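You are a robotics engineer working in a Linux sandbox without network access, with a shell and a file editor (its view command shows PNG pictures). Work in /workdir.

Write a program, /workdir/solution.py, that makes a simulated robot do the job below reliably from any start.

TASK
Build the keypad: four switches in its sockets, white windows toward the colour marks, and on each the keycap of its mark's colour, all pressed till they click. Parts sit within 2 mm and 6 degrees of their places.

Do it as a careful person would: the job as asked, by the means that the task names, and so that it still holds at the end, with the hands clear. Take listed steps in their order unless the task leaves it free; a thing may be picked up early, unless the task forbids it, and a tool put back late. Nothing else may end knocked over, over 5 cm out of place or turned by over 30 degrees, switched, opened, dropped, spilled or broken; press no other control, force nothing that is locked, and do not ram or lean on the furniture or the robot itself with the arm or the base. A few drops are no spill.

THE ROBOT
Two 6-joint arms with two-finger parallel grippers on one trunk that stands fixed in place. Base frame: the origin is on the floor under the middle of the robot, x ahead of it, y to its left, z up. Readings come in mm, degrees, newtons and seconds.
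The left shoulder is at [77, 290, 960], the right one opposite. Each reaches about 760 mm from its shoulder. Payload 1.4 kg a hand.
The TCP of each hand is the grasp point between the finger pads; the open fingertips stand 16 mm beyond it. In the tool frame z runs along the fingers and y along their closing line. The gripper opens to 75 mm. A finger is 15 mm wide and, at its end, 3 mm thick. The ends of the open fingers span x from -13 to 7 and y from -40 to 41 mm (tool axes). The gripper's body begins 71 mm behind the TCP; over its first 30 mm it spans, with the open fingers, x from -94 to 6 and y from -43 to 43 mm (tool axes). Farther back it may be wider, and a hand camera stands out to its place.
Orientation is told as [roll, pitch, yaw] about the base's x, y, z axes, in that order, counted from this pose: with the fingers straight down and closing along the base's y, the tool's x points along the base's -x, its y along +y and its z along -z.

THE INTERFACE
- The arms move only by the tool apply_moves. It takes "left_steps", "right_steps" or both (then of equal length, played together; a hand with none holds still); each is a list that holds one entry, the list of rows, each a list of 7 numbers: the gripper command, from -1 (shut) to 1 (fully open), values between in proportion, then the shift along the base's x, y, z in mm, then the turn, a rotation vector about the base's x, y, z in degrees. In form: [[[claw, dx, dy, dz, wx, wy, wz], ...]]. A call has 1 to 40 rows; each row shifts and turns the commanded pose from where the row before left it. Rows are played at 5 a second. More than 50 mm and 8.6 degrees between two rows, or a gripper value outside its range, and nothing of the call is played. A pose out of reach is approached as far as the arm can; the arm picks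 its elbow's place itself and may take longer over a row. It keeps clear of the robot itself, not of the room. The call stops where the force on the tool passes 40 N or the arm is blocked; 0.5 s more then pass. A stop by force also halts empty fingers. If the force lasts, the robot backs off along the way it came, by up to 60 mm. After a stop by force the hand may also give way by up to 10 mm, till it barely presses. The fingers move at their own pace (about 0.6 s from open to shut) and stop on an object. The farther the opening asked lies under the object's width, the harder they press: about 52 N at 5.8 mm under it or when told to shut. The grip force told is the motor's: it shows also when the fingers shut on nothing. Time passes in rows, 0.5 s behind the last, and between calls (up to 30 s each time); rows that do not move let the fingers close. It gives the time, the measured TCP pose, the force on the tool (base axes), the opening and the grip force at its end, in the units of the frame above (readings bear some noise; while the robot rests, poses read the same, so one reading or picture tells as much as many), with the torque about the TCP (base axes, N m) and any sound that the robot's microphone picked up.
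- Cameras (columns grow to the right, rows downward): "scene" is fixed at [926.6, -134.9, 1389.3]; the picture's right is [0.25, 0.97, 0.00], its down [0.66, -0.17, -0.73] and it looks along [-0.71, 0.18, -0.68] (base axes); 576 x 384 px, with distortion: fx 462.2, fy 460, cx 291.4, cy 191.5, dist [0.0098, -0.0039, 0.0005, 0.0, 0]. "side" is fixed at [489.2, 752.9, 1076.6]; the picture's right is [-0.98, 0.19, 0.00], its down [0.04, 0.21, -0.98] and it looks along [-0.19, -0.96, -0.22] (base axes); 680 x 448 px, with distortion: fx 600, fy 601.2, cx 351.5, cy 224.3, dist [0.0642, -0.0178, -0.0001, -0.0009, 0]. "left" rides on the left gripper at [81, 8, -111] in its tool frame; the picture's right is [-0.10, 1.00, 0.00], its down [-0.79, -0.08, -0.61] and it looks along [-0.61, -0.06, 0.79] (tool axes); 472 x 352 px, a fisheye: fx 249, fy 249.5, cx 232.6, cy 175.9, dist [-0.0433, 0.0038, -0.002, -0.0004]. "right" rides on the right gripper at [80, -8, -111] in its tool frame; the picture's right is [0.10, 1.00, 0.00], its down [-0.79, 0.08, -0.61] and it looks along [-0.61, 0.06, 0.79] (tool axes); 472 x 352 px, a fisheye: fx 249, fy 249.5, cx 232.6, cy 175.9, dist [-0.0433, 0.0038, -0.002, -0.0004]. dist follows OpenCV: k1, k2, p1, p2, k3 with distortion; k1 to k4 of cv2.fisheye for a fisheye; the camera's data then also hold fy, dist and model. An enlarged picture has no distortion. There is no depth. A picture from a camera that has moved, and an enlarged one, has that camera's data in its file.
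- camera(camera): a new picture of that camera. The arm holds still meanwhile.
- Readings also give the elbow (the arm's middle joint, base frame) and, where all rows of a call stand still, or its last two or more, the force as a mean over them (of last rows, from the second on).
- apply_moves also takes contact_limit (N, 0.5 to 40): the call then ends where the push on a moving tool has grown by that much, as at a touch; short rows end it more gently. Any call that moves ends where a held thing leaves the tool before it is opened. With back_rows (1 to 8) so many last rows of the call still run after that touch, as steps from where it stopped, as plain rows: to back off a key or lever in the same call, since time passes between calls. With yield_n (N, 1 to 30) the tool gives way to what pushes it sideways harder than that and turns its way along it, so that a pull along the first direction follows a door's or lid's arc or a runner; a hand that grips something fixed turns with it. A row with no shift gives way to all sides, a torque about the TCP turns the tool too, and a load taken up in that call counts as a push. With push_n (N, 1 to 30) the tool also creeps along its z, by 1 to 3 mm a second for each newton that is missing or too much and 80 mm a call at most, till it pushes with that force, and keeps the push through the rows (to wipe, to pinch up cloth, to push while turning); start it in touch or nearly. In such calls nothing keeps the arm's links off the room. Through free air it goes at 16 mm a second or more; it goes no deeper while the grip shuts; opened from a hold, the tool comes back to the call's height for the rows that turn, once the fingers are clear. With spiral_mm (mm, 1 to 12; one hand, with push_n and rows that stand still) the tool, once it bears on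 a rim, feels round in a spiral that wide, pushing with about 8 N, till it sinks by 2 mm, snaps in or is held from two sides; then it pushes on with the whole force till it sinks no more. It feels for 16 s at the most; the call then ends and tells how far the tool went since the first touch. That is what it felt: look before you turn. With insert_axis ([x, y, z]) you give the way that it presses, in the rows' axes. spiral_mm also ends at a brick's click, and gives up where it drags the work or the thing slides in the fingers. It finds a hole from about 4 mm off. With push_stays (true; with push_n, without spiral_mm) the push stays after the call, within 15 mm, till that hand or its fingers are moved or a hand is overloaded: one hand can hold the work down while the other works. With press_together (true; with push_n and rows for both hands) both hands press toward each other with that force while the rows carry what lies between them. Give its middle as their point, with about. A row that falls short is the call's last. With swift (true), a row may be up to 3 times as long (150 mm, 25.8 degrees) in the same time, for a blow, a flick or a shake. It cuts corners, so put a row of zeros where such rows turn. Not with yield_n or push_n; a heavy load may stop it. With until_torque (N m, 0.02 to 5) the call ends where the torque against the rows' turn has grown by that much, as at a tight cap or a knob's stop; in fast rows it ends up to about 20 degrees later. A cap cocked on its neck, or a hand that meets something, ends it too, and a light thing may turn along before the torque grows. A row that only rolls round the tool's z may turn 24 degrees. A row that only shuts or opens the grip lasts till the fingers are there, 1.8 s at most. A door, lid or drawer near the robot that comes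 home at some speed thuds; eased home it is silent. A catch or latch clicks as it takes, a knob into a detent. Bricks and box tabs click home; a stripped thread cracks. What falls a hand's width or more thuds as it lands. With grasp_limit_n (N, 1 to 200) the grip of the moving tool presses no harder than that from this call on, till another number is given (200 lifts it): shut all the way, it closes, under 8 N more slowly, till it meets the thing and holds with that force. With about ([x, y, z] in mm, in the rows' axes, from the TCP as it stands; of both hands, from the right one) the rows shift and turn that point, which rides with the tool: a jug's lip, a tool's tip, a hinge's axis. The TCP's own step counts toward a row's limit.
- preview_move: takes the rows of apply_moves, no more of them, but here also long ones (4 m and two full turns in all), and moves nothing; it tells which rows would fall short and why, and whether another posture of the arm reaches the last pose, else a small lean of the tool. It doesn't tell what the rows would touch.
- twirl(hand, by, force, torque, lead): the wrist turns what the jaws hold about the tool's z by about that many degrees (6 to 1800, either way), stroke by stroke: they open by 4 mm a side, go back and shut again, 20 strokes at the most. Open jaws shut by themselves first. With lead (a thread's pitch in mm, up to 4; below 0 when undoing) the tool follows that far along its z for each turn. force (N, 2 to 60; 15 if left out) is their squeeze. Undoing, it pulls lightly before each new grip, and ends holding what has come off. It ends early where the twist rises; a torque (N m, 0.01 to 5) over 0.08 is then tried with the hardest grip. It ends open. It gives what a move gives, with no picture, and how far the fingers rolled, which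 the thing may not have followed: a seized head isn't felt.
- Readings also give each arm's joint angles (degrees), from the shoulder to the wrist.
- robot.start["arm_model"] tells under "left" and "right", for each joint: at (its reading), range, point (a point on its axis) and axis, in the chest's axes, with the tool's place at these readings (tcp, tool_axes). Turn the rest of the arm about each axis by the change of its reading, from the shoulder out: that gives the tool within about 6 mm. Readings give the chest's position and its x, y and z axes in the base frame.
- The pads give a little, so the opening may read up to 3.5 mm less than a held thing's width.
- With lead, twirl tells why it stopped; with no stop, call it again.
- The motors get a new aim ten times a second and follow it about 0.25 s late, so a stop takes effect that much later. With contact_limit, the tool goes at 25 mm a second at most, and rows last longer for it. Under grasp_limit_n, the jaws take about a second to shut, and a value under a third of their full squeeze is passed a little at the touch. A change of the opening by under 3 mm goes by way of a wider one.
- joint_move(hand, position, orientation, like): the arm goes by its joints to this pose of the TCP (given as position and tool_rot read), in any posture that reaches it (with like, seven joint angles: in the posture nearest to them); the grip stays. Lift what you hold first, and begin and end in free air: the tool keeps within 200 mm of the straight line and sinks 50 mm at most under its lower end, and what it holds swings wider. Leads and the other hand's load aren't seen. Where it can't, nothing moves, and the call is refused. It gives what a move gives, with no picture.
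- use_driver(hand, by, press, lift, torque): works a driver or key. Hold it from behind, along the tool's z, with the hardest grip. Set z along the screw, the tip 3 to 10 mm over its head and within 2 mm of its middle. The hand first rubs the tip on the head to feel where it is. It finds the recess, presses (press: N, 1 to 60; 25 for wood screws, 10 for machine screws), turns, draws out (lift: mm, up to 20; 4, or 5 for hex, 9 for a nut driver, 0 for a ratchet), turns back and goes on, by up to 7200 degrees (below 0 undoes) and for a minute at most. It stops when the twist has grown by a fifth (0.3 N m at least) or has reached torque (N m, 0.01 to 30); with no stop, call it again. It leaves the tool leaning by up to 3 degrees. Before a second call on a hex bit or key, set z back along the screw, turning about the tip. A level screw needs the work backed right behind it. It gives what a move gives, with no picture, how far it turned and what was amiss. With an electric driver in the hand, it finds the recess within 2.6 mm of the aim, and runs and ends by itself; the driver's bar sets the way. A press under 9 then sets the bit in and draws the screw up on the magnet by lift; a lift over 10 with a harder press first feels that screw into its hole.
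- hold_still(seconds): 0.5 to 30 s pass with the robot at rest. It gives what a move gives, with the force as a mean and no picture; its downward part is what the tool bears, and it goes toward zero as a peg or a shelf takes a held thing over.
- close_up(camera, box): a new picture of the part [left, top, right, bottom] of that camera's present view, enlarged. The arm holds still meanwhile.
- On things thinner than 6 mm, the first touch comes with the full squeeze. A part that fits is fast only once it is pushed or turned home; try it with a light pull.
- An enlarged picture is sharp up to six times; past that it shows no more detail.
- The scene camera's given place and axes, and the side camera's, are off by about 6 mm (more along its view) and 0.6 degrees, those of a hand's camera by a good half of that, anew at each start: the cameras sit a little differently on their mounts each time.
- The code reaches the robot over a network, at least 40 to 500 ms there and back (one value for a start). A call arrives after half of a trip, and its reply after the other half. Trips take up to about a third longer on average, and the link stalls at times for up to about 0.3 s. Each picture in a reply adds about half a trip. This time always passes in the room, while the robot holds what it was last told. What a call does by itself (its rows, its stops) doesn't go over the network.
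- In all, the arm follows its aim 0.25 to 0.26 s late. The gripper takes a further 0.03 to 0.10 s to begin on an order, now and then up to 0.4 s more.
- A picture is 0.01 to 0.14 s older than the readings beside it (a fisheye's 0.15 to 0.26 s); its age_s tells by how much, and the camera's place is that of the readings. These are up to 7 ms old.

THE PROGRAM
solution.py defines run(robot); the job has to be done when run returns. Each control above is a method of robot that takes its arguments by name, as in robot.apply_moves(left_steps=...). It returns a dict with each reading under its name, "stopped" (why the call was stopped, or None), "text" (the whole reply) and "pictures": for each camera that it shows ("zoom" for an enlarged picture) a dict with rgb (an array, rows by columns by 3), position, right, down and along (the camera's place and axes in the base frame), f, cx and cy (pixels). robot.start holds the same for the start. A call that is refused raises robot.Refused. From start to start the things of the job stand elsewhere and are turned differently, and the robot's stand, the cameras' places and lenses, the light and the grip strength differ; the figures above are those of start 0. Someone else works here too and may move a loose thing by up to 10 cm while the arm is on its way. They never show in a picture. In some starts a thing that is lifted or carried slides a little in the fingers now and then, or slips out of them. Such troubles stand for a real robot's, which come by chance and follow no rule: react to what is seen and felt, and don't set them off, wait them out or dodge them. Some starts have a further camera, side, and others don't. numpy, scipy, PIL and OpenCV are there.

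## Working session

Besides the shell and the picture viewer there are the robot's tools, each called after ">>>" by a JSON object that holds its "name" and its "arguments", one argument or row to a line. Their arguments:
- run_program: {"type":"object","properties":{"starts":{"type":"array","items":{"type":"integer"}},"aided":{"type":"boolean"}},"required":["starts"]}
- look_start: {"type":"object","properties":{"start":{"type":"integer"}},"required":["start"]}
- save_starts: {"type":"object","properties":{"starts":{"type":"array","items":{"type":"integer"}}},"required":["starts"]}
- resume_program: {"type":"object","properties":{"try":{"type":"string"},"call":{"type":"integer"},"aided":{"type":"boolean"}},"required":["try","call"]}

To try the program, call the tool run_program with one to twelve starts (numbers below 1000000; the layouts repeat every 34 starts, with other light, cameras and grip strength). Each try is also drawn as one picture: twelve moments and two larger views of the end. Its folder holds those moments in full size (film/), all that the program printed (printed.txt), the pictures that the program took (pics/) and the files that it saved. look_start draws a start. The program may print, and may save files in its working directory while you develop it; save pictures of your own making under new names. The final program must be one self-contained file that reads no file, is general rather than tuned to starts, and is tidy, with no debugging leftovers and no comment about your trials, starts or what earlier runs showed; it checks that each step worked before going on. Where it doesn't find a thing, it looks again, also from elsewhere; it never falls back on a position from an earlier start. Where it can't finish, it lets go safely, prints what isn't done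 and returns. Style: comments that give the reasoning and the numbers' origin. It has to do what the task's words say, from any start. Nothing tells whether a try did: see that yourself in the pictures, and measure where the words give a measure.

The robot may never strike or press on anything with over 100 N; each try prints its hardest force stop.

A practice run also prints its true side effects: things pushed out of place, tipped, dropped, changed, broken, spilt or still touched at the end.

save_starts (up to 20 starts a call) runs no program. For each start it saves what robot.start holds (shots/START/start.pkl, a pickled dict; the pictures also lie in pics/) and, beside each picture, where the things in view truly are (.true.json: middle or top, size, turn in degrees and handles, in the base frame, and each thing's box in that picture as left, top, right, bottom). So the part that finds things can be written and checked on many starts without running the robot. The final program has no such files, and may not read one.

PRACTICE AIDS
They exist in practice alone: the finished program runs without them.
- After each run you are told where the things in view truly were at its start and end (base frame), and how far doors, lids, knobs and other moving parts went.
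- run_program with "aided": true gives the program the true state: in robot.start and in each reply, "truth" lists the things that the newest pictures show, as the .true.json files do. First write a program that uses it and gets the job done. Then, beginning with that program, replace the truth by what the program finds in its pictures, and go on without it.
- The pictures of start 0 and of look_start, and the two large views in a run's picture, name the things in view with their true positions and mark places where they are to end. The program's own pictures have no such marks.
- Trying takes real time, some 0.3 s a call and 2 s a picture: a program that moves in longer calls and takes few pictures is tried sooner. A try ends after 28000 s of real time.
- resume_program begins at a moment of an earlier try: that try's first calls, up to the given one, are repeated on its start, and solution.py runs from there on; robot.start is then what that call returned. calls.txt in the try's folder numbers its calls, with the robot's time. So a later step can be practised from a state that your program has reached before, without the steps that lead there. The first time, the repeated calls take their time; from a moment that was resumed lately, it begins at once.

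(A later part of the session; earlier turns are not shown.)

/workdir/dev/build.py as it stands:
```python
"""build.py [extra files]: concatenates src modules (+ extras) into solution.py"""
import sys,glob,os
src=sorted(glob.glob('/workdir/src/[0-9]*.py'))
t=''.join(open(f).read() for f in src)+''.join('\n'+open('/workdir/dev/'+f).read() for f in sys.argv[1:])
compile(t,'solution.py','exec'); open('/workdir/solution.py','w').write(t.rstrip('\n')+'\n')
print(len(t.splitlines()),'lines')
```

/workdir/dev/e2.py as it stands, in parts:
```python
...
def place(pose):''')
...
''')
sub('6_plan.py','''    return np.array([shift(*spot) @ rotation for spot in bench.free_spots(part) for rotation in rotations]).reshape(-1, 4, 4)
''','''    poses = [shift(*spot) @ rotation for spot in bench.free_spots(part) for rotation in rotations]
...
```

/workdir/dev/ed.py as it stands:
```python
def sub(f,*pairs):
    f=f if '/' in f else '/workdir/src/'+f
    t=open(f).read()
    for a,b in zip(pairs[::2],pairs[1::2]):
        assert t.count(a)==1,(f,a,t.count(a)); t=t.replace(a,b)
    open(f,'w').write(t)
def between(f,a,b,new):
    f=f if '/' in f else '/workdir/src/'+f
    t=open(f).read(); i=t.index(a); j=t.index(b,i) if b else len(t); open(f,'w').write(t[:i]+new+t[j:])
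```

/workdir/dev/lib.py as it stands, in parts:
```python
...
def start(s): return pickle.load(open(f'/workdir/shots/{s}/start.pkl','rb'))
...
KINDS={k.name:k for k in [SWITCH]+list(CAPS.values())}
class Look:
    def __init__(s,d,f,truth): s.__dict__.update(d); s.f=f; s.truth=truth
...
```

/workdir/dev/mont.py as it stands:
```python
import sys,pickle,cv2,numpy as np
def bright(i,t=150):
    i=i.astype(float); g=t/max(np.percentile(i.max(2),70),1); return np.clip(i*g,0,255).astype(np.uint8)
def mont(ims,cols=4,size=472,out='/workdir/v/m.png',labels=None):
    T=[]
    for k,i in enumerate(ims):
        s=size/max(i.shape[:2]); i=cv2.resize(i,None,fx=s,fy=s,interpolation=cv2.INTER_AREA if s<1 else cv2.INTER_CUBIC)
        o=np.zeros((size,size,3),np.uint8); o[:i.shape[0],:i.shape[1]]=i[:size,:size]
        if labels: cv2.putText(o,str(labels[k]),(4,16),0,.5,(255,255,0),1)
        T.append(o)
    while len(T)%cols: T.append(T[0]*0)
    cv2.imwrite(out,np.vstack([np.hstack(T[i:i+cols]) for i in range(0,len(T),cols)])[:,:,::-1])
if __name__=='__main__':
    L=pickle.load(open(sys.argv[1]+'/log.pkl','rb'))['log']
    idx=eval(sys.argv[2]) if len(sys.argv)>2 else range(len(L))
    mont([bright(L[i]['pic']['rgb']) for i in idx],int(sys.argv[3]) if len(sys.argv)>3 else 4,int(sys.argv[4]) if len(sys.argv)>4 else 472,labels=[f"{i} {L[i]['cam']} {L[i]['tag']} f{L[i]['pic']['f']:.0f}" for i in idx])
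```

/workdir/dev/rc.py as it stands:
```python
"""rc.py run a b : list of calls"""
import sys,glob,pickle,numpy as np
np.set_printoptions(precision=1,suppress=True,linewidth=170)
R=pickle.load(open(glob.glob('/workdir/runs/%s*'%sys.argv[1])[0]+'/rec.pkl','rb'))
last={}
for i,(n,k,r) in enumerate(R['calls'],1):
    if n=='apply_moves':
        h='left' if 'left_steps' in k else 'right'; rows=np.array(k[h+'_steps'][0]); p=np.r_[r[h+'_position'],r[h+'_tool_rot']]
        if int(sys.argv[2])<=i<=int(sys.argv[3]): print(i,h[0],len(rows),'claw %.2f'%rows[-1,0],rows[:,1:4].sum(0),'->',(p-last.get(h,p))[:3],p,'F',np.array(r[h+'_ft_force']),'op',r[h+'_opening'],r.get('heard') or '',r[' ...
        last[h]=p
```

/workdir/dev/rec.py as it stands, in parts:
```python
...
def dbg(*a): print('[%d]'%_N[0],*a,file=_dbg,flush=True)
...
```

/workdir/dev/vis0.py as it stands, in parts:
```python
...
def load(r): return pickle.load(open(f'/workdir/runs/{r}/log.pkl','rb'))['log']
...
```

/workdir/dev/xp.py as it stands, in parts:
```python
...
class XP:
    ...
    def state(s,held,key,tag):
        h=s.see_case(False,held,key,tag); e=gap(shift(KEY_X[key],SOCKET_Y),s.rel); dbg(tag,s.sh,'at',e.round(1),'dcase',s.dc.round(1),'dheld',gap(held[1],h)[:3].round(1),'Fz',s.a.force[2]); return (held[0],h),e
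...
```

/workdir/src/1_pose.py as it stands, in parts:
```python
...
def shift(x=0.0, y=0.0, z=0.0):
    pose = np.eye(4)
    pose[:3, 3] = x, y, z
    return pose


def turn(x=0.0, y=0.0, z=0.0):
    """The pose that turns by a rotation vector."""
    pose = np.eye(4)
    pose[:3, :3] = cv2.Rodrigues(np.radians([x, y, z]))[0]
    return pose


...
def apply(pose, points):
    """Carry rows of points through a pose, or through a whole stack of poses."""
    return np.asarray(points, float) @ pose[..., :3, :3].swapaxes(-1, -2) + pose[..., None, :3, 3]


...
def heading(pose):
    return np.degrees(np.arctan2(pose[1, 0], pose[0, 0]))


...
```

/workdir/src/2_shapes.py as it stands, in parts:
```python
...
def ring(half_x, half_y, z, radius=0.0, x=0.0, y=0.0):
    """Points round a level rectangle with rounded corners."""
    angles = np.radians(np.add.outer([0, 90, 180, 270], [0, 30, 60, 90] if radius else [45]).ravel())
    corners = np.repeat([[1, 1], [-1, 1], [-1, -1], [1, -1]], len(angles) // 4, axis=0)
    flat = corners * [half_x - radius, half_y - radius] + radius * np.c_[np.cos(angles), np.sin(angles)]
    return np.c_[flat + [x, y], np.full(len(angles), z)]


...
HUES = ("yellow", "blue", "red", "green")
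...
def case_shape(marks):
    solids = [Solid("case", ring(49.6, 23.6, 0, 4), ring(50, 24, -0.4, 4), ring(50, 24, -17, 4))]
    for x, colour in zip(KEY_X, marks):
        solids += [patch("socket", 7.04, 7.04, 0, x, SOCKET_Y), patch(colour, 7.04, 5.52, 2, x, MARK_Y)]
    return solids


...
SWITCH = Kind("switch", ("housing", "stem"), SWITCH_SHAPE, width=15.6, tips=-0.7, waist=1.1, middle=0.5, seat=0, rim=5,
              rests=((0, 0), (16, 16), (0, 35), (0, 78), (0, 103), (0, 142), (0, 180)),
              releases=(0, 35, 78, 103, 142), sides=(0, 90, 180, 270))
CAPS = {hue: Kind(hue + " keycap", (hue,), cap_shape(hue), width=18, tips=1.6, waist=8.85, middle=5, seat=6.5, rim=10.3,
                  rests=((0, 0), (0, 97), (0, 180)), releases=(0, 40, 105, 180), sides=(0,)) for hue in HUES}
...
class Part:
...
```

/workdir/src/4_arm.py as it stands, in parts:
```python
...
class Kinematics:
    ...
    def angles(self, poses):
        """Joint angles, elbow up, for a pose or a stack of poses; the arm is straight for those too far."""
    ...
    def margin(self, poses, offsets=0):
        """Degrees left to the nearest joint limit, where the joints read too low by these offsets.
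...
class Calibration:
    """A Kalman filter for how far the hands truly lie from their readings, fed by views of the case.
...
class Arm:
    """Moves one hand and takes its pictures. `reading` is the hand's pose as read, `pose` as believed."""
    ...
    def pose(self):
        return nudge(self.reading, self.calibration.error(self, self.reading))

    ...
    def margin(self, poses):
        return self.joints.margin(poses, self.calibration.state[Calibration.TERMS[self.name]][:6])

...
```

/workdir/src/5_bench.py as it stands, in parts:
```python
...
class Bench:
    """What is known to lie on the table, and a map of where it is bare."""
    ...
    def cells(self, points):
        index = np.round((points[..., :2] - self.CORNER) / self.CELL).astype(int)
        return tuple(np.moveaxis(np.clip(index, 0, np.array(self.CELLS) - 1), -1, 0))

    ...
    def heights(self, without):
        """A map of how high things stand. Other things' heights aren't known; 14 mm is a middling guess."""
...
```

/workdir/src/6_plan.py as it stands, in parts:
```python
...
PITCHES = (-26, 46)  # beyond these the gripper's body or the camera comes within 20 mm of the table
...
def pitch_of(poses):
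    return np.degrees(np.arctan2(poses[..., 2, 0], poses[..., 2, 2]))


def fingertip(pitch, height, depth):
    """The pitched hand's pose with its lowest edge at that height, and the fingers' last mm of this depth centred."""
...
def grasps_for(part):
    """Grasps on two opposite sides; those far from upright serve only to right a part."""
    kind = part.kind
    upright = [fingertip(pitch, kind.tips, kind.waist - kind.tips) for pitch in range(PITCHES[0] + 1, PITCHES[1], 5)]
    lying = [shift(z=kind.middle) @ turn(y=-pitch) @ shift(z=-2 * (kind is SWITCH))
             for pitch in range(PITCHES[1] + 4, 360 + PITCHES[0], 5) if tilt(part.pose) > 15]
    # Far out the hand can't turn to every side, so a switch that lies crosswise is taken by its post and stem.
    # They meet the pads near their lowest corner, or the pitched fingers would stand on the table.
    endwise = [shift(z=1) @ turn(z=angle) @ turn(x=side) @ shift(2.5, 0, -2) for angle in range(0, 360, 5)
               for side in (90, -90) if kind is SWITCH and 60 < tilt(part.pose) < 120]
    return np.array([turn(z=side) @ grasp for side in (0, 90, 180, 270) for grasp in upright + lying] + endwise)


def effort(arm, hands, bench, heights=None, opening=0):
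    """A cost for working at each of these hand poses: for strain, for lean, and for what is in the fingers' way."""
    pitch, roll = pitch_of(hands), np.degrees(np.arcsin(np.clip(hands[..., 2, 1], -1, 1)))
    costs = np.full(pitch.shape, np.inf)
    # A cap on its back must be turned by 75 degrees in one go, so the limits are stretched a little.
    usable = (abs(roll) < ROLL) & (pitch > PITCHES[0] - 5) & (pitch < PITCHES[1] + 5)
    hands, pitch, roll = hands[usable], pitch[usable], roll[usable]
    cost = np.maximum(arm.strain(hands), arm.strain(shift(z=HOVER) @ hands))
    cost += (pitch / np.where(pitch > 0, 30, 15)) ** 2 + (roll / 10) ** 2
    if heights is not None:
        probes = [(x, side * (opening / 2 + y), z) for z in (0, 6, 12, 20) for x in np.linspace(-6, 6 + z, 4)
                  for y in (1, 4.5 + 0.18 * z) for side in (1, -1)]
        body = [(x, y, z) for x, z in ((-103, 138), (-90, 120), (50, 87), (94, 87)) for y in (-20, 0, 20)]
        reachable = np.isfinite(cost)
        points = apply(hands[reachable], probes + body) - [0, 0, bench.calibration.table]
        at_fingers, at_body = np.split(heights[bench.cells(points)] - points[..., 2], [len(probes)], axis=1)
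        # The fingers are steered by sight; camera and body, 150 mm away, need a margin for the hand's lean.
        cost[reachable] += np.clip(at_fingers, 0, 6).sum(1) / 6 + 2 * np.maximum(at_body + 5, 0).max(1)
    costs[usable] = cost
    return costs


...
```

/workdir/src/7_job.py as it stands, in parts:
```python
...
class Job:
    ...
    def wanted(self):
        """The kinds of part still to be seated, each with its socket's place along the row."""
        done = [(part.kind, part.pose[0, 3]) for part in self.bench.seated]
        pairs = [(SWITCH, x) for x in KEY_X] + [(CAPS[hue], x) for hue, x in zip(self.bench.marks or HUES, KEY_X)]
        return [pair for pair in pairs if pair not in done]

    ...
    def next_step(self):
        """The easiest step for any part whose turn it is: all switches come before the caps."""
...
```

```bash
cd /workdir/dev; cat > t.py <<'E'
from lib import *
R=pickle.load(open('/workdir/runs/038_start3415/rec.pkl','rb')); S=R['start']
cal=Calibration(); arms=[]
for n in ('left','right'):
    a=Arm.__new__(Arm); a.__init__(type('R',(),{'start':S}),n,cal,[]); arms.append(a); print(n,a.joints.foot,a.joints.limits.tolist())
k=CAPS['blue']
for a in arms:
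  for yaw in (32,-58,-48,-38,22,12):
    P=shift(647,-5,752)@turn(z=yaw)
    o=[]
    for pitch in (30,35,40,43,45,50):
        H=P@fingertip(pitch,k.tips,k.waist-k.tips)
        o.append('%d: %.1f/%.1f'%(pitch,a.margin(H),a.margin(shift(z=30)@H)))
    print(a.name,yaw,o,a.joints.angles(H))
E
python3 t.py; python3 rc.py 038_start3415 454 470; python3 - <<'E'
import pickle,numpy as np
lay=pickle.load(open('/workdir/dev/lay.pkl','rb'))
for s in range(34):
    o=[]
    for t in lay[s]:
        if t['name']=='key switch' or 'keycap' in t['name']:
            c=np.array(t['centre'][:2]); d=min(np.hypot(*(c-[77,290])),np.hypot(*(c-[77,-290])))
            if d>570: o.append('%s %s %.0f'%(t['name'],c.round(),d))
    if o: print(s,o)
E
```

```text
left [ 60.  300.2 960.1] [[-148.0, 173.0], [-88.0, 118.0], [2.0, 175.0], [-88.0, 88.0], [2.0, 178.0], [-118.0, 118.0]]
right [  60.  -299.8  960.1] [[-148.0, 173.0], [-88.0, 118.0], [2.0, 175.0], [-88.0, 88.0], [2.0, 178.0], [-118.0, 118.0]]
left 32 ['30: 0.0/0.0', '35: 0.0/0.0', '40: 0.0/0.0', '43: 0.0/0.0', '45: 0.0/0.0', '50: 0.0/0.0'] [ 36.01  88.41  13.74  53.8  135.26  57.87]
left -58 ['30: 0.0/0.0', '35: 0.0/0.0', '40: 0.0/0.0', '43: 0.0/0.0', '45: 0.0/0.0', '50: 4.9/4.6'] [ 22.08  76.49  41.1   18.43  63.29 -24.97]
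left -48 ['30: 0.0/0.0', '35: 0.0/0.0', '40: 0.0/0.0', '43: 1.3/0.7', '45: 3.6/3.1', '50: 9.0/8.7'] [ 23.69  72.05  50.95   9.64  71.62 -16.19]
left -38 ['30: 0.0/0.0', '35: 0.0/0.0', '40: 0.0/0.0', '43: 3.5/2.9', '45: 5.9/5.4', '50: 11.5/11.3'] [25.48 69.88 55.86  4.94 80.44 -8.12]
left 22 ['30: 0.0/0.0', '35: 0.0/0.0', '40: 0.0/0.0', '43: 0.0/0.0', '45: 0.0/0.0', '50: 0.0/0.0'] [ 35.21  88.91  13.74  44.51 130.09  44.94]
left 12 ['30: 0.0/0.0', '35: 0.0/0.0', '40: 0.0/0.0', '43: 0.0/0.0', '45: 0.0/0.0', '50: 0.0/0.0'] [ 34.1   89.44  13.74  37.25 123.5   33.74]
right 32 ['30: 0.0/0.0', '35: 0.0/0.0', '40: 1.9/1.1', '43: 5.6/5.0', '45: 8.0/7.5', '50: 13.7/13.5'] [25.64 68.01 59.84  2.32 85.13 -4.1 ]
right -58 ['30: 0.0/0.0', '35: 0.0/0.0', '40: 0.0/0.0', '43: 0.0/0.0', '45: 0.0/0.0', '50: 0.0/0.0'] [ 35.93  88.05  13.74  82.87 139.84  96.1 ]
right -48 ['30: 0.0/0.0', '35: 0.0/0.0', '40: 0.0/0.0', '43: 0.0/0.0', '45: 0.0/0.0', '50: 0.0/0.0'] [ 35.9   87.98  13.74  71.06 139.61  80.56]
right -38 ['30: 0.0/0.0', '35: 0.0/0.0', '40: 0.0/0.0', '43: 0.0/0.0', '45: 0.0/0.0', '50: 0.0/0.0'] [ 35.57  88.19  13.74  59.44 137.29  65.35]
right 22 ['30: 0.0/0.0', '35: 0.0/0.0', '40: 1.9/1.2', '43: 5.7/5.1', '45: 8.1/7.6', '50: 13.8/13.6'] [27.56 67.97 59.94  2.23 94.26  3.58]
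right 12 ['30: 0.0/0.0', '35: 0.0/0.0', '40: 0.6/0.0', '43: 4.3/3.7', '45: 6.7/6.2', '50: 12.2/12.0'] [ 29.44  69.15  57.21   4.97 103.27  11.41]
454 r 10 claw -1.00 [ 92.8 110.5   0.9] -> [ 92.9 110.1   5.1] [643.9   2.  825.1   3.8 -47.7  31.2] F [-7.3 -2.4  0.3] op 0.0  
455 r 8 claw -1.00 [ -0.3   0.5 -25.9] -> [ -1.3  -0.3 -26.9] [642.6   1.7 798.2   3.3 -47.7  31.8] F [1.  1.4 1.1] op 0.0  
456 r 3 claw -0.25 [0. 0. 0.] -> [ 0.9  0.9 -0.7] [643.5   2.6 797.5   3.2 -47.5  31.9] F [-5.6 -3.   0.8] op 28.1  
458 r 7 claw -0.25 [ -3.3  -1.7 -10.2] -> [ -2.9  -1.6 -10.6] [640.6   1.  786.9   4.1 -47.8  32.2] F [1.8 0.9 0.8] op 28.1  
460 r 8 claw -0.25 [  0.5  -1.5 -13.6] -> [ 1.1 -0.6 -8.3] [641.7   0.4 778.6   3.8 -48.1  32.3] F [-5.9 -2.5  7.1] op 28.1  
462 r 3 claw -0.25 [ 0.  0. 12.] -> [-0.7 -0.4  5. ] [641.   -0.  783.6   3.8 -48.   32.3] F [ 4.6  1.9 -1.3] op 28.1  
463 r 9 claw -0.25 [ -0.7  -1.1 -16.1] -> [-0.1 -1.1 -5.7] [640.9  -1.1 777.9   3.7 -48.7  32.3] F [ 3.4  1.2 11.9] op 28.1  
465 r 3 claw -0.25 [ 0.  0. 12.] -> [0.6 0.4 4.7] [641.5  -0.7 782.6   3.6 -48.9  32.3] F [-0.5  0.7  1.9] op 28.1  
466 r 9 claw -0.25 [ -0.1  -0.7 -16.6] -> [-0.4 -0.6 -5.8] [641.1  -1.3 776.8   3.7 -48.7  32.2] F [-7.4 -3.2 18.2] op 28.1  
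468 r 3 claw -0.25 [ 0.  0. 12.] -> [0.2 0.4 4.6] [641.3  -0.9 781.4   3.6 -49.   32.2] F [0.8 0.3 5. ] op 28.1  
469 r 9 claw -0.25 [ -0.1  -0.6 -16.7] -> [-0.1 -1.  -8.1] [641.2  -1.9 773.3   3.7 -48.1  31.9] F [-5.2 -2.  19.7] op 28.1  
0 ['red keycap [589.  19.] 579']
2 ['key switch [632.  55.] 603']
3 ['key switch [585.  -9.] 581']
4 ['blue keycap [650. 104.] 602']
11 ['key switch [639. -30.] 619', 'green keycap [600. -28.] 585']
13 ['key switch [578.   7.] 575']
15 ['blue keycap [647.   5.] 637']
16 ['key switch [600.  30.] 584']
18 ['blue keycap [624. -16.] 612']
22 ['key switch [626. 134.] 571']
28 ['yellow keycap [630. -13.] 618']
30 ['key switch [597. -13.] 589']
32 ['key switch [613.  19.] 601', 'blue keycap [629.  58.] 599']
```

```bash
cd /workdir/runs; grep -B4 -A14 "STOP.*left the tool" 029_start204/dbg.txt | cut -c1-200; grep -l "left the tool" */printed.txt; echo; grep -h "shifted in\|not made out\|shut to" */printed.txt | sed 's/[0-9.]* mm/N mm/' | sort | uniq -c; python3 - <<'E'
import glob,re,numpy as np
o=[]
for f in glob.glob('/workdir/runs/0[23]*/dbg.txt'):
    for l in open(f):
        m=re.search(r'STEP (.*?) \((-?\d+) (-?\d+) .*cost ([\d.]+)',l)
        if m:
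            c=np.array([float(m[2]),float(m[3])]); d=min(np.hypot(*(c-[77,290])),np.hypot(*(c-[77,-290])))
            if (d>605 or float(m[4])>20) and '3415' not in f: o.append((f.split('/')[3],round(d),l.strip()[:130]))
for x in sorted(o): print(*x)
E
```

```text
[71]  part 0.87 -0.3 0.6 0.4 -0.1 0.0 0.1 | miss 1.1 1.3 -13.1
[73]  part 0.78 0.6 0.2 -0.0 -0.4 -0.1 0.1 | miss 0.7 0.9 -1.0
[75]  grip 13.0
[77]  held 0.96 0.3 0.1 -0.5 2.6 -0.3 -0.0 | at  F-1
[78] STOP stopped in row 8 (right hand): the held thing left the tool; the commanded pose is now the measured one
[78] SETBACK the right arm stopped: stopped in row 8 (right hand): the held thing left the tool; the commanded pose is now the measured one 0.96
[84] identify switch 320.0 -12.0 (316 -12 758.3 h116 t75) 0.82 merit 1.24
[85] identify switch 490.0 172.0 False 0.24 merit 0.00
[86] identify switch 490.0 -36.0 False 0.19 merit 0.00
[87] identify switch 516.0 152.0 False 0.22 merit 0.00
[88] identify switch 542.0 134.0 False 0.10 merit 0.00
[95] identify switch 318.0 -6.0 (318 -9 755.6 h115 t77) 0.76 merit 1.08
[96] identify switch 474.0 246.0 False 0.41 merit 0.00
[97] identify switch 492.0 188.0 False 0.23 merit 0.00
[98] identify switch 594.0 106.0 False 0.31 merit 0.00
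[99] identify switch 576.0 126.0 False 0.35 merit 0.00
[100] identify switch 572.0 282.0 False 0.31 merit 0.00
[105] identify switch 314.0 -4.0 (314 -5 756.1 h-154 t77) 0.74 merit 1.17
[106] identify switch 468.0 -14.0 False 0.48 merit 0.00
029_start204/printed.txt
037_start68023/printed.txt

      1 Setback: the blue keycap is not made out between the fingers
     23 Setback: the switch has shifted in the fingers too far to be seated
021_start4 626 [596] STEP blue keycap (674 101 745.5 h65 t1) left pitch 46>45 table (460 80 746.3 h-15 t0) cost 13.1 t1243
023_start11 631 [255] STEP switch (648 -22 751.5 h158 t0) left pitch 45>45 key3 (503 -49 764.0 h88 t0) cost 10.1 t159
023_start15 636 [584] STEP blue keycap (647 -7 752.2 h33 t1) right pitch 46>45 key1 (538 -106 778.9 h-48 t0) cost 33.2 t1097
023_start15 637 [512] STEP blue keycap (648 -8 752.1 h33 t1) right pitch 46>45 key1 (538 -106 778.9 h-48 t0) cost 29.3 t994
023_start15 637 [530] STEP blue keycap (647 -6 752.3 h33 t1) right pitch 46>45 key1 (538 -106 778.9 h-48 t0) cost 26.7 t1019
023_start15 637 [548] STEP blue keycap (649 -9 752.3 h33 t1) right pitch 46>45 key1 (538 -106 778.9 h-48 t0) cost 31.2 t1045
023_start15 637 [566] STEP blue keycap (648 -7 751.9 h33 t1) right pitch 46>45 key1 (538 -106 778.9 h-48 t0) cost 29.4 t1071
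023_start15 637 [602] STEP blue keycap (647 -6 752.5 h33 t1) right pitch 46>45 key1 (538 -106 778.9 h-48 t0) cost 30.8 t1123
023_start15 637 [620] STEP blue keycap (649 -9 752.1 h33 t1) right pitch 46>45 key1 (538 -106 778.9 h-48 t0) cost 35.3 t1149
023_start15 637 [638] STEP blue keycap (647 -6 752.1 h33 t1) right pitch 41>40 key1 (538 -106 778.9 h-48 t0) cost 25.8 t1175
023_start15 638 [494] STEP blue keycap (648 -6 753.2 h33 t1) right pitch 46>45 key1 (538 -106 778.9 h-48 t0) cost 24.2 t967
023_start15 643 [476] STEP blue keycap (652 -3 747.1 h32 t1) right pitch 46>45 key1 (538 -106 778.9 h-48 t0) cost 34.4 t940
023_start8 487 [223] STEP switch (547 164 752.0 h143 t176) left pitch -27>47 table (480 100 759.1 h-30 t103) cost 48.0 t403
024_start48 336 [413] STEP green keycap (364 -116 768.5 h-124 t173) left pitch -23>45 table (380 -60 756.1 h60 t105) cost 22.3 t848
025_start52 355 [255] STEP yellow keycap (340 -51 738.1 h-17 t0) right pitch -10>-10 key0 (277 35 773.9 h-69 t1) cost 23.3 t279
025_start52 522 [294] STEP red keycap (518 10 738.4 h71 t1) left pitch 30>30 table (400 40 748.3 h90 t0) cost 24.4 t438
025_start52 565 [354] STEP green keycap (578 -28 738.3 h79 t1) left pitch 40>40 table (400 40 747.7 h90 t0) cost 23.6 t597
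025_start52 609 [416] STEP blue keycap (620 -14 732.5 h48 t1) right pitch 39>40 table (400 40 747.7 h90 t0) cost 40.3 t506
026_start52 606 [430] STEP blue keycap (619 -19 751.1 h50 t1) left pitch 40>40 key1 (355 68 776.9 h111 t1) cost 7.9 t648
026_start62 621 [307] STEP yellow keycap (628 -4 753.3 h3 t0) right pitch 45>45 key0 (436 -46 778.2 h119 t0) cost 8.9 t489
027_start73 360 [324] STEP switch (400 131 755.3 h42 t101) left pitch 46>-20 table (420 100 760.0 h-30 t35) cost 20.1 t606
027_start73 401 [409] STEP switch (460 171 759.8 h81 t144) left pitch 44>-22 table (440 100 760.3 h-30 t78) cost 25.9 t734
027_start77 413 [488] STEP switch (438 90 754.7 h-16 t102) right pitch 47>-20 table (420 40 755.5 h-150 t35) cost 20.9 t747
027_start77 450 [405] STEP switch (463 58 754.2 h-44 t102) left pitch 47>-20 table (420 40 755.6 h30 t35) cost 20.1 t804
030_start208 621 [495] STEP blue keycap (669 104 751.4 h66 t1) left pitch 46>45 table (460 80 752.7 h-15 t0) cost 14.5 t899
030_start210 456 [116] STEP switch (440 -14 755.8 h98 t1) right pitch 20>20 key1 (519 -71 769.8 h53 t0) cost 25.8 t224
031_start215 627 [191] STEP switch (645 -24 758.4 h159 t0) left pitch 45>45 key2 (502 -69 770.9 h89 t0) cost 10.1 t334
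031_start219 636 [444] STEP blue keycap (648 -9 747.8 h33 t1) right pitch 41>40 key1 (538 -105 774.5 h-47 t0) cost 20.3 t848
031_start219 640 [426] STEP blue keycap (648 1 750.3 h32 t1) right pitch 45>45 key1 (538 -105 774.5 h-47 t0) cost 33.9 t822
032_start39 566 [97] STEP switch (574 -20 763.1 h-79 t103) right pitch -3>-5 table (440 100 761.5 h150 t78) cost 48.2 t199
032_start39 570 [77] STEP switch (577 -17 760.8 h-79 t101) left pitch 36>35 table (520 0 761.5 h-60 t78) cost 49.9 t175
032_start5 566 [98] STEP switch (574 -19 758.4 h-79 t103) right pitch 2>-0 table (440 100 758.1 h150 t78) cost 49.6 t184
032_start5 569 [78] STEP switch (577 -18 756.6 h-79 t100) left pitch 37>35 table (520 0 758.1 h-60 t78) cost 51.1 t164
033_start5 526 [107] STEP switch (517 -1 760.5 h-61 t103) right pitch 2>-0 table (440 100 758.7 h150 t78) cost 45.6 t178
033_start5 570 [78] STEP switch (577 -17 758.0 h-79 t100) left pitch 37>35 table (520 0 758.7 h-60 t78) cost 49.4 t159
033_start73 524 [111] STEP switch (515 -3 761.8 h-61 t103) right pitch 2>-0 table (440 100 760.7 h150 t78) cost 45.7 t165
033_start73 570 [78] STEP switch (577 -17 759.6 h-78 t100) left pitch 37>35 table (520 0 760.7 h-60 t78) cost 49.6 t143
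034_start215 610 [258] STEP switch (623 17 761.2 h135 t0) left pitch 40>40 key3 (502 -49 770.5 h89 t0) cost 7.3 t420
034_start215 629 [230] STEP switch (646 -23 758.6 h159 t0) left pitch 45>45 key3 (502 -49 770.5 h89 t0) cost 10.1 t142
034_start222 606 [416] STEP blue keycap (620 -21 750.4 h49 t1) left pitch 40>40 key1 (356 67 777.4 h110 t1) cost 9.0 t640
035_start232 624 [409] STEP yellow keycap (632 -4 753.2 h2 t0) right pitch 45>45 key0 (438 -46 775.6 h119 t0) cost 9.0 t742
036_start242 623 [493] STEP blue keycap (671 101 747.4 h65 t0) left pitch 45>45 table (460 80 748.4 h-15 t0) cost 14.3 t871
036_start249 628 [228] STEP switch (646 -24 757.0 h159 t0) left pitch 45>45 key3 (504 -50 768.0 h88 t0) cost 10.1 t150
```

```bash
cd /workdir/dev; python3 rc.py 029_start204 74 83; grep -n "STOP.*left the tool" ../runs/029_start204/dbg.txt | cut -c1-80; grep "STEP" ../runs/029_start204/dbg.txt | head -8; python3 - <<'E'
import pickle
R=pickle.load(open('/workdir/runs/029_start204/rec.pkl','rb'))
for i,(n,k,r) in enumerate(R['calls'],1):
    if r.get('stopped'): print(i,r['text'][:900]); print(len(k[[x for x in k if 'steps' in x][0]][0]))
E
grep -h -B3 "shifted in" ../runs/03*/dbg.txt | grep "held" | cut -c1-110 | head -40
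```

```text
74 r 1 claw -1.00 [0. 0. 0.] -> [0.5 0.2 0. ] [376.3  27.1 778.3  -0.7  -2.5 100.3] F [1.  0.5 1. ] op 14.7  
75 r 6 claw -1.00 [0. 0. 0.] -> [-0.7 -0.3  0. ] [375.6  26.8 778.3  -0.7  -2.4 100.3] F [0.8 1.4 2.9] op 13.0  
76 r 7 claw -1.00 [ 0.  0. 30.] -> [-0.4  0.4 27.2] [375.2  27.2 805.5  -0.7  -2.4 100.4] F [ 1.3 -0.4 -1.2] op 13.0  
78 r 16 claw -1.00 [ 26.1 -83.6  12. ] -> [  8.8 -33.7  13.1] [384.   -6.5 818.6   0.5  -2.1  65. ] F [0.9 0.8 0. ] op 0.0  stopped in row 8 (right hand): the held thing left the tool; the commanded pose is now the measured one
79 r 6 claw -1.00 [0. 0. 0.] -> [-0.1  0.   0. ] [383.9  -6.5 818.6   0.5  -2.1  65. ] F [1.5 1.  0.6] op 0.0  
80 r 12 claw -1.00 [-24.9 -16.4 100.6] -> [-24.2 -16.   99.5] [359.7 -22.5 918.1   2.2  -7.5  40.7] F [5.4 4.4 0.5] op 0.0  
81 r 4 claw -1.00 [-0.7 -0.4  1.1] -> [-1.  -0.7  1.5] [358.7 -23.2 919.6   2.3  -7.6  40.4] F [2.2 3.6 0.2] op 0.0  
82 r 3 claw 1.00 [0. 0. 0.] -> [-0.7 -0.1 -0.3] [358.  -23.3 919.3   2.3  -7.5  40.4] F [2.2 2.9 1.3] op 75.0  
27:[78] STOP stopped in row 8 (right hand): the held thing left the tool; the co
[65] STEP switch (375 18 759.3 h101 t0) right pitch -0>0 key0 (399 -66 768.8 h8 t0) cost 0.0 t117
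[115] STEP switch (360 67 757.9 h3 t0) right pitch 5>5 key0 (399 -66 768.8 h8 t0) cost 0.1 t230
[152] STEP switch (308 71 755.8 h-100 t0) left pitch 20>20 key1 (418 -62 767.3 h8 t0) cost 1.6 t221
[190] STEP switch (383 147 754.7 h134 t2) left pitch 2>0 table (400 40 757.6 h135 t0) cost 6.0 t363
[215] STEP switch (400 41 757.8 h135 t0) right pitch -0>-0 key2 (439 -58 767.6 h8 t0) cost 0.0 t300
[251] STEP switch (316 -9 757.5 h114 t75) right pitch 30>-10 table (360 0 756.6 h-30 t35) cost 9.3 t470
[279] STEP switch (359 -0 755.1 h-29 t32) right pitch 37>5 key3 (456 -55 767.6 h8 t1) cost 1.6 t517
[319] STEP yellow keycap (486 -155 748.6 h49 t0) right pitch 10>10 key0 (401 -63 772.6 h99 t0) cost 1.1 t582
78 clock: 141.4
left_position: [291.0, 321.9, 979.2]
left_tool_rot: [-1.2, 1.2, 0.0]
left_ft_force: [-0.3, 0.3, 0.8]
left_ft_torque: [0.01, 0.02, -0.02]
left_opening: 75.0
left_gripper_force: 0.1
left_joint angles: [-5.2, 2.1, 0.0, 102.9, 76.3, 88.9, -5.2]
left_elbow: [88.9, 302.9, 1223.9]
right_position: [384.0, -6.5, 818.6]
right_tool_rot: [0.5, -2.1, 65.0]
right_ft_force: [0.9, 0.8, 0.0]
right_ft_torque: [0.02, 0.04, -0.06]
right_opening: 0.0
right_gripper_force: 8.2
right_joint angles: [43.8, 51.5, 0.0, 67.0, 59.8, 88.8, -21.2]
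right_elbow: [224.2, -143.1, 1123.9]
right joints allow a turn about the tool's z of: [140.0, -100.0]
chest position: [0.0, -0.0, 959.9]
chest axes: [[1.0, 0.0, 0.0], [0.0, 1.0, 0.0], [0.0, 0.0, 1.0]]
stopped in row 8 (right hand): the held thing left the tool; the commanded pose is now the measured one
16
[227]  held 0.74 1.3 0.1 1.9 1.5 -1.3 0.2 | at  F-1
[244]  held 0.58 3.1 0.1 1.4 0.5 -0.3 -1.0 | at  F0
[87]  held 0.82 0.8 0.0 -0.0 -0.1 -0.6 0.1 | at  F-1
[73]  held 0.92 -0.5 0.2 0.3 14.8 -0.1 -1.9 | at  F-1
[229]  held 0.53 0.6 -0.6 -0.3 10.6 10.3 -3.0 | at  F-1
```

```bash
cd /workdir/dev; cat > ps2.py <<'E'
"""planner sim with parts moved far out; reports body overlaps"""
from lib import *
def overlap(H,b,part):
    body=[(x,y,z) for x,z in ((-103,138),(-90,120),(50,87),(94,87)) for y in (-20,0,20)]
    p=apply(H,body)-[0,0,b.calibration.table]; return (b.heights(part)[b.cells(p)]-p[:,2]).max()
def sim(seed):
    s=seed%34; rng=np.random.default_rng(seed)
    S=start(s); cal=Calibration(); cal.state[:42]=0
    j=Job.__new__(Job); j.calibration=cal; j.impasses=0; j.arms=[Arm.__new__(Arm),Arm.__new__(Arm)]
    for a,n in zip(j.arms,('left','right')): a.__init__(type('R',(),{'start':S}),n,cal,[])
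    b=j.bench=Bench(cal); b.bare[:]=True; b.marks=list(HUES); b.case_solids=case_shape(HUES)
    for t in lay[s]:
        if 'yaw' not in t: continue
        M=shift(*t['centre'][:2],750)@turn(z=t['yaw']+180)
        if t['name']=='keypad case': b.case=shift(z=18)@M; b.footholds+=list(apply(b.case,ring(45,20,0))[:,:2])
        elif t['name']=='key switch': b.loose.append(Part(SWITCH,shift(z=8.2)@M)); b.footholds.append(place(M)[:2])
        elif 'keycap' in t['name']: b.loose.append(Part(KINDS[t['name']],M)); b.footholds.append(place(M)[:2])
        else:
            l=(b.grid-place(M)[:2])@M[:2,:2]; m=(abs(l)<np.array(t['size'][:2])/2).all(-1); b.bare[m]=False; b.clutter[m]=True
    reach=lambda c:min(np.hypot(*(c-[77,290])),np.hypot(*(c-[77,-290])))
    moved=None
    if seed>=34:
        for _ in range(3000):
            p=b.loose[rng.integers(8)]; a=rng.uniform(0,7); c=place(p.pose)[:2]+rng.uniform(20,100)*np.array([np.cos(a),np.sin(a)])
            if 570<reach(c)<645 and (b.heights(p)[norm(b.grid-c,axis=-1)<25]==0).all():
                p.pose=shift(*c,p.pose[2,3])@turn(z=rng.uniform(0,360)); b.footholds.append(c); moved=(p.kind.name,c.round().tolist(),round(reach(c)),round(heading(p.pose))); break
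        else: return None
    o=[]
    for _ in range(25):
        if not j.wanted(): break
        try: st=j.next_step()
        except Setback: o.append('FAIL'); break
        v=overlap(st.part.pose@st.grasp,b,st.part)
        if v>-1: o.append('%s p%.0f overlap %.0f cost %.0f at %s'%(st.part.kind.name,pitch_of(st.part.pose@st.grasp),v,st.cost,place(st.part.pose)[:2].round()))
        b.loose.remove(st.part)
        if st.seat is None: b.loose.append(Part(st.part.kind,st.target))
        else: b.seated.append(Part(st.part.kind,st.seat))
    else: o.append('LOOP')
    return moved,o
if __name__=='__main__':
    from multiprocessing import Pool
    with Pool(2) as P: R=P.map(sim,range(int(sys.argv[1])),1)
    for s,r in enumerate(R):
        if r and r[1]: print(s,s%34,*r)
    print(sum(r is not None for r in R),'cases',sum(bool(r and r[1]) for r in R),'bad')
E
export OMP_NUM_THREADS=1; time python3 ps2.py 204
```

```text
15 15 None ['blue keycap p45 overlap 7 cost 34 at [647.   5.]']
36 2 ('switch', [654.0, 12.0], 641, 115) ['FAIL']
45 11 ('green keycap', [672.0, -59.0], 638, -170) ['green keycap p45 overlap 4 cost 27 at [672. -59.]']
49 15 ('switch', [628.0, 102.0], 582, -56) ['blue keycap p45 overlap 7 cost 34 at [647.   5.]']
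72 4 ('blue keycap', [704.0, 159.0], 640, 112) ['FAIL']
83 15 ('switch', [665.0, -102.0], 618, 134) ['blue keycap p45 overlap 7 cost 34 at [647.   5.]']
98 30 ('switch', [656.0, -44.0], 630, 163) ['FAIL']
140 4 ('blue keycap', [691.0, 174.0], 624, 126) ['FAIL']
181 cases 8 bad
real	3m8.324s
user	5m57.599s
sys	0m3.885s
```

```bash
cd /workdir/dev; python3 - <<'E'
from ed import *
sub('6_plan.py',"""    upright = [fingertip(pitch, kind.tips, kind.waist - kind.tips) for pitch in range(PITCHES[0] + 1, PITCHES[1], 5)]
""","""    # At full stretch each degree of pitch gains 3 mm of reach and lowers the camera as much, so steps are finer there.
    upright = [fingertip(pitch, kind.tips, kind.waist - kind.tips)
               for pitch in (*range(PITCHES[0] + 1, 35, 5), *range(35, PITCHES[1] + 5, 2))]
""")
E
export OMP_NUM_THREADS=1; time python3 ps2.py 204
```

```text
72 4 ('blue keycap', [704.0, 159.0], 640, 112) ['FAIL']
98 30 ('switch', [656.0, -44.0], 630, 163) ['FAIL']
140 4 ('blue keycap', [691.0, 174.0], 624, 126) ['FAIL']
181 cases 3 bad
real	4m6.286s
user	7m49.046s
sys	0m11.594s
```

```bash
cd /workdir/dev; python3 - <<'E'
from ed import *
sub('6_plan.py',"""    # A cap on its back must be turned by 75 degrees in one go, so the limits are stretched a little.
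""","""    # The limits may be stretched a little, for the farthest parts and to turn a cap on its back by 75 degrees.
""","""    cost += (pitch / np.where(pitch > 0, 30, 15)) ** 2 + (roll / 10) ** 2
""","""    cost += (pitch / np.where(pitch > 0, 30, 15)) ** 2 + np.maximum(0, pitch - PITCHES[1]) / 2 + (roll / 10) ** 2
""")
E
export OMP_NUM_THREADS=1; python3 ps.py; cat tp2.py | head -40; grep -B12 -A3 "STEP blue" ../runs/036_start242/dbg.txt | cut -c1-150 | head -60
```

```text
0 r0/23 r5/23 l20/11 t r5/12 r0/23 r20/42 l25/11 r39/59
1 l0/46 l20/35 t l0/50 t l-5/46 l0/46 l5/46 l15/44 t l0/46
2 l5/13 l10/14 r5/3 t l20/16 l10/14 l15/15 l20/35 l20/16
3 r0/16 r10/16 l25/10 t r0/17 r0/15 r0/16 r15/15 r25/16
4 r25/19 l37/10 l20/5 t l-5/9 l-5/8 l-5/8 l-5/7 l39/10
5 l0/13 l10/14 r15/23 t r10/13 l0/13 l-5/12 l15/13 l30/20
6 r10/13 r15/14 t r20/15 t r25/16 r20/15 r25/16 r25/32 t r15/14
7 l0/24 l5/24 l0/39 t l0/33 r0/23 l0/40 l0/39 r10/30
8 r20/42 t r0/14 t r5/14 t r10/15 r0/14 r0/19 r5/14 r10/15
9 l20/14 l20/11 l25/12 t l30/13 l20/14 l20/11 l30/13 l35/20
10 l0/37 l0/40 r15/31 l-5/37 l0/38 l0/37 l20/19 l-15/29
11 r-5/9 r37/30 t r15/15 l45/18 r30/28 r35/25 r35/27 l45/12
12 l0/38 l0/37 l5/38 r-5/13 l0/27 l0/30 l0/34 l0/37
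13 l20/15 t l5/13 t l10/14 t l15/14 l5/13 l10/13 l15/14 l20/15
14 l0/17 l-5/17 t l0/28 t l0/34 l20/47 l20/58 l25/59 t l0/17
15 l30/11 l35/12 t r-10/11 t r37/12 r25/11 r-5/6 l35/12 t r30/10
16 r10/19 r20/24 l35/26 t r15/11 l20/17 l20/11 l25/12 l30/13
17 r39/11 r43/11 r45/9 t r45/5 r39/11 r43/11 r45/9 r45/4
18 l0/41 t l0/39 t l0/36 t l0/32 l0/39 l20/51 r35/37 r39/52
19 l5/16 t l5/12 t l10/13 t l15/13 l0/12 l10/13 l15/13 l30/35
20 l0/22 l0/26 l0/27 l30/16 l0/27 l15/18 l25/30 r30/15
21 l0/14 l0/20 l-5/20 t l0/32 l0/32 l0/26 l0/14 l20/46
22 t l20/13 l41/35 t l30/15 t l35/16 l20/13 l25/14 l30/15 l35/16
23 r0/33 r15/41 l30/35 t r0/22 r0/30 r0/33 l5/13 r10/34
24 l5/17 l10/18 l10/12 l15/13 l10/18 l15/13 l20/26 r15/6
25 l0/23 l10/29 t l0/11 t l20/31 l0/17 l5/12 r15/12 r25/14
26 l0/18 l0/24 l0/30 r15/19 l0/30 l0/24 r0/18 l20/46
27 r0/15 r0/19 r0/19 t r0/18 l5/15 l10/16 l15/17 l30/33
28 r0/23 r35/25 t r0/24 t l5/15 r0/20 l5/15 l15/16 r41/20
29 l0/13 r30/15 t l10/14 t l15/15 l5/13 l10/14 l15/15 l25/36
30 l5/40 r25/12 t l0/25 r39/19 l20/41 r20/11 r25/12 r30/13
31 l0/15 r0/21 l5/16 t r0/23 l0/16 r0/20 l15/18 r30/24
32 l5/15 l10/16 r15/13 t l20/18 l5/15 l15/23 l20/18 l39/51
33 l10/16 l15/17 t l15/11 t l20/12 l10/16 l15/17 l20/12 l35/39
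from lib import *
import collections
def setup(s):
    S=start(s); cal=Calibration(); cal.state[:42]=0
    arms=[Arm.__new__(Arm),Arm.__new__(Arm)]
    for a,n in zip(arms,('left','right')): a.__init__(type('R',(),{'start':S}),n,cal,[])
    b=Bench(cal); b.bare[:]=True; b.marks=list(HUES); b.case_solids=case_shape(HUES); sw=[]
    for t in lay[s]:
        if 'yaw' not in t: continue
        M=shift(*t['centre'][:2],750)@turn(z=t['yaw']+180)
        if t['name']=='keypad case': b.case=shift(z=18)@M; b.footholds+=list(apply(b.case,ring(45,20,0))[:,:2])
        elif t['name']=='key switch': sw.append(place(M)[:2]); b.footholds.append(place(M)[:2])
        elif 'keycap' in t['name']: b.loose.append(Part(KINDS[t['name']],M)); b.footholds.append(place(M)[:2])
        else:
            l=(b.grid-place(M)[:2])@M[:2,:2]; m=(abs(l)<np.array(t['size'][:2])/2).all(-1); b.bare[m]=False; b.clutter[m]=True
    return arms,b,sw
def one(s):
    g=np.random.default_rng(s); arms,b,sw=setup(s); out=[]; caps=list(b.loose); F=list(b.footholds)
    for q in sw*2:
        b.loose=list(caps); H=b.heights(None)
        while 1:
            a=g.uniform(0,6.283); xy=q+g.uniform(40,100)*np.array([np.cos(a),np.sin(a)])
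            if not H[norm(b.grid-xy,axis=-1)<18].any() and xy[0]>215: break
        t=g.choice([31,77,103,142],p=[.25,.3,.3,.15]); yaw=g.uniform(0,360)
        p=Part(SWITCH,SWITCH.resting(*xy,750,turn(z=yaw)@turn(y=t)@turn(z=90*g.integers(4)))); b.loose.append(p); b.footholds=F+[xy]
        x=g.choice(KEY_X); b.seated=[Part(SWITCH,shift(k,SOCKET_Y,0)) for k in KEY_X if k!=x]; o=[]; first=p.pose
        for _ in range(7):
            st=plan(p,[x],arms,b)
            if st is None: o.append('FAIL'); break
            h=p.pose@st.grasp
            o.append('%s%.0f/%.0f>t%.0f(%.0f)'%(st.arm.name[0],pitch_of(h),np.degrees(np.arcsin(h[2,1])),tilt(st.target),st.cost))
            if st.seat is not None: break
            p.pose=st.target
        else: o.append('FAIL')
        reach=min(norm(xy-a.joints.foot[:2]) for a in arms)
        out.append((s,xy,t,yaw,reach,o,first))
    return out
if __name__=='__main__':
    from multiprocessing import Pool
    with Pool(2) as P: O=sum(P.map(one,range(34)),[])
[470]  held 0.83 0.0 0.0 0.0 0.1 -0.2 0.1 | at 1.0 -0.7 10.4 0.3 -0.6 0.0 F1
[472] case right 0.66 -1.4 0.9 -0.8 0.0 0.4 0.8
[472]  held 0.83 0.0 0.0 0.0 -0.1 -0.2 0.3 | at 1.2 -3.2 3.1 -0.6 -0.9 -0.6 F6
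[475] case right 0.68 -0.5 1.1 0.1 -0.0 0.1 0.0
[475]  held 0.81 -0.0 -0.0 -0.0 0.0 0.2 -0.0 | at 0.6 -2.7 3.2 -0.4 -0.4 -0.5 F5
[478] case right 0.70 0.7 -0.8 0.3 0.0 0.0 -0.9
[478]  held 0.78 0.1 -0.0 0.1 0.0 0.4 0.2 | at 1.0 -0.1 1.1 -0.5 0.4 1.0 F3
[487] case left 0.94 1.1 0.1 0.1 0.6 -0.1 -0.8
[487]  seat green keycap open 0.78 0.2 -0.1 1.2 -0.9 0.1 1.0 left p20
[492] HEARD snap
[493]  push F8 drift 0.5 steps 3
[493] SEATED green keycap Fmax 8
[493] STEP blue keycap (671 101 747.4 h65 t0) left pitch 45>45 table (460 80 748.4 h-15 t0) cost 14.3 t871
[497]  part 0.97 1.5 1.4 1.5 -0.2 -0.5 -0.3 | miss 1.4 2.3 -28.4
[499]  part 0.93 -0.0 1.3 -0.5 0.1 -0.1 -0.0 | miss 0.3 0.2 -14.5
[501]  part 0.87 0.7 -1.1 -0.3 -0.3 0.1 -1.0 | miss 0.3 -0.3 -0.7
[503]  grip 16.6
[505]  held 0.89 0.7 0.0 0.9 0.5 -0.8 0.1 | at  F-1
[508]  held 0.94 -0.0 -0.0 0.0 -0.1 -0.3 0.1 | at -0.5 -0.8 32.2 -0.2 0.3 0.1 F2
[518]  part 0.90 0.0 0.6 0.2 -0.9 -0.1 -1.3 | miss 0.8 0.6 -25.1
[518] STEP blue keycap (461 78 748.6 h-16 t1) right pitch 29>30 key1 (511 21 772.8 h-23 t0) cost 3.5 t853
[524]  part 0.95 -0.2 0.5 0.2 1.2 -0.2 1.2 | miss -0.4 2.0 -26.3
[526]  part 0.90 -0.8 0.2 -0.4 0.0 0.2 0.4 | miss -0.8 -2.6 -16.1
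[528]  part 0.88 2.0 -1.0 -0.2 0.4 -0.5 -0.6 | miss 2.3 -0.7 1.0
```

```bash
cd /workdir/dev; export OMP_NUM_THREADS=1; tail -8 tp2.py; time python3 tp2.py | tail -15 | cut -c1-200; python3 build.py rec.py trace.py; grep -n "blue keycap" ../runs/036_start242/dbg.txt | head
```

```text
        out.append((s,xy,t,yaw,reach,o,first))
    return out
if __name__=='__main__':
    from multiprocessing import Pool
    with Pool(2) as P: O=sum(P.map(one,range(34)),[])
    pickle.dump(O,open('tp2.pkl','wb'))
    F=[o for o in O if o[5][-1]=='FAIL']; print(len(O),'fail',len(F),collections.Counter(len(o[5]) for o in O if o[5][-1]!='FAIL'))
    for o in F[:int(sys.argv[1])]: print(o[0],o[1].round(),o[2],'yaw %.0f reach %.0f'%(o[3],o[4]),*o[5])
272 fail 3 Counter({2: 133, 3: 105, 1: 17, 4: 14})
1722 lines
22:[53] identify blue keycap 590.0 60.0 False 0.16 merit 0.00
23:[54] identify blue keycap 512.0 146.0 False 0.28 merit 0.00
24:[55] identify blue keycap 530.0 128.0 False 0.13 merit 0.00
30:[69] identify blue keycap 666.0 102.0 (671 101 752.5 h65 t0) 0.95 merit 1.71
196:[493] STEP blue keycap (671 101 747.4 h65 t0) left pitch 45>45 table (460 80 748.4 h-15 t0) cost 14.3 t871
204:[518] STEP blue keycap (461 78 748.6 h-16 t1) right pitch 29>30 key1 (511 21 772.8 h-23 t0) cost 3.5 t853
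219:[552]  seat blue keycap open 0.97 0.6 -0.3 1.0 -0.1 -0.0 0.5 right p25
222:[559] SEATED blue keycap Fmax 10
228:[580]  seat blue keycap clicked 1.00 0.1 -0.0 -0.0 0.1 -0.4 0.6 right p25
Traceback (most recent call last):
  File "/workdir/dev/tp2.py", line 43, in <module>
    for o in F[:int(sys.argv[1])]: print(o[0],o[1].round(),o[2],'yaw %.0f reach %.0f'%(o[3],o[4]),*o[5])
                    ~~~~~~~~^^^
IndexError: list index out of range

real	1m32.419s
user	2m35.156s
sys	0m12.906s
```

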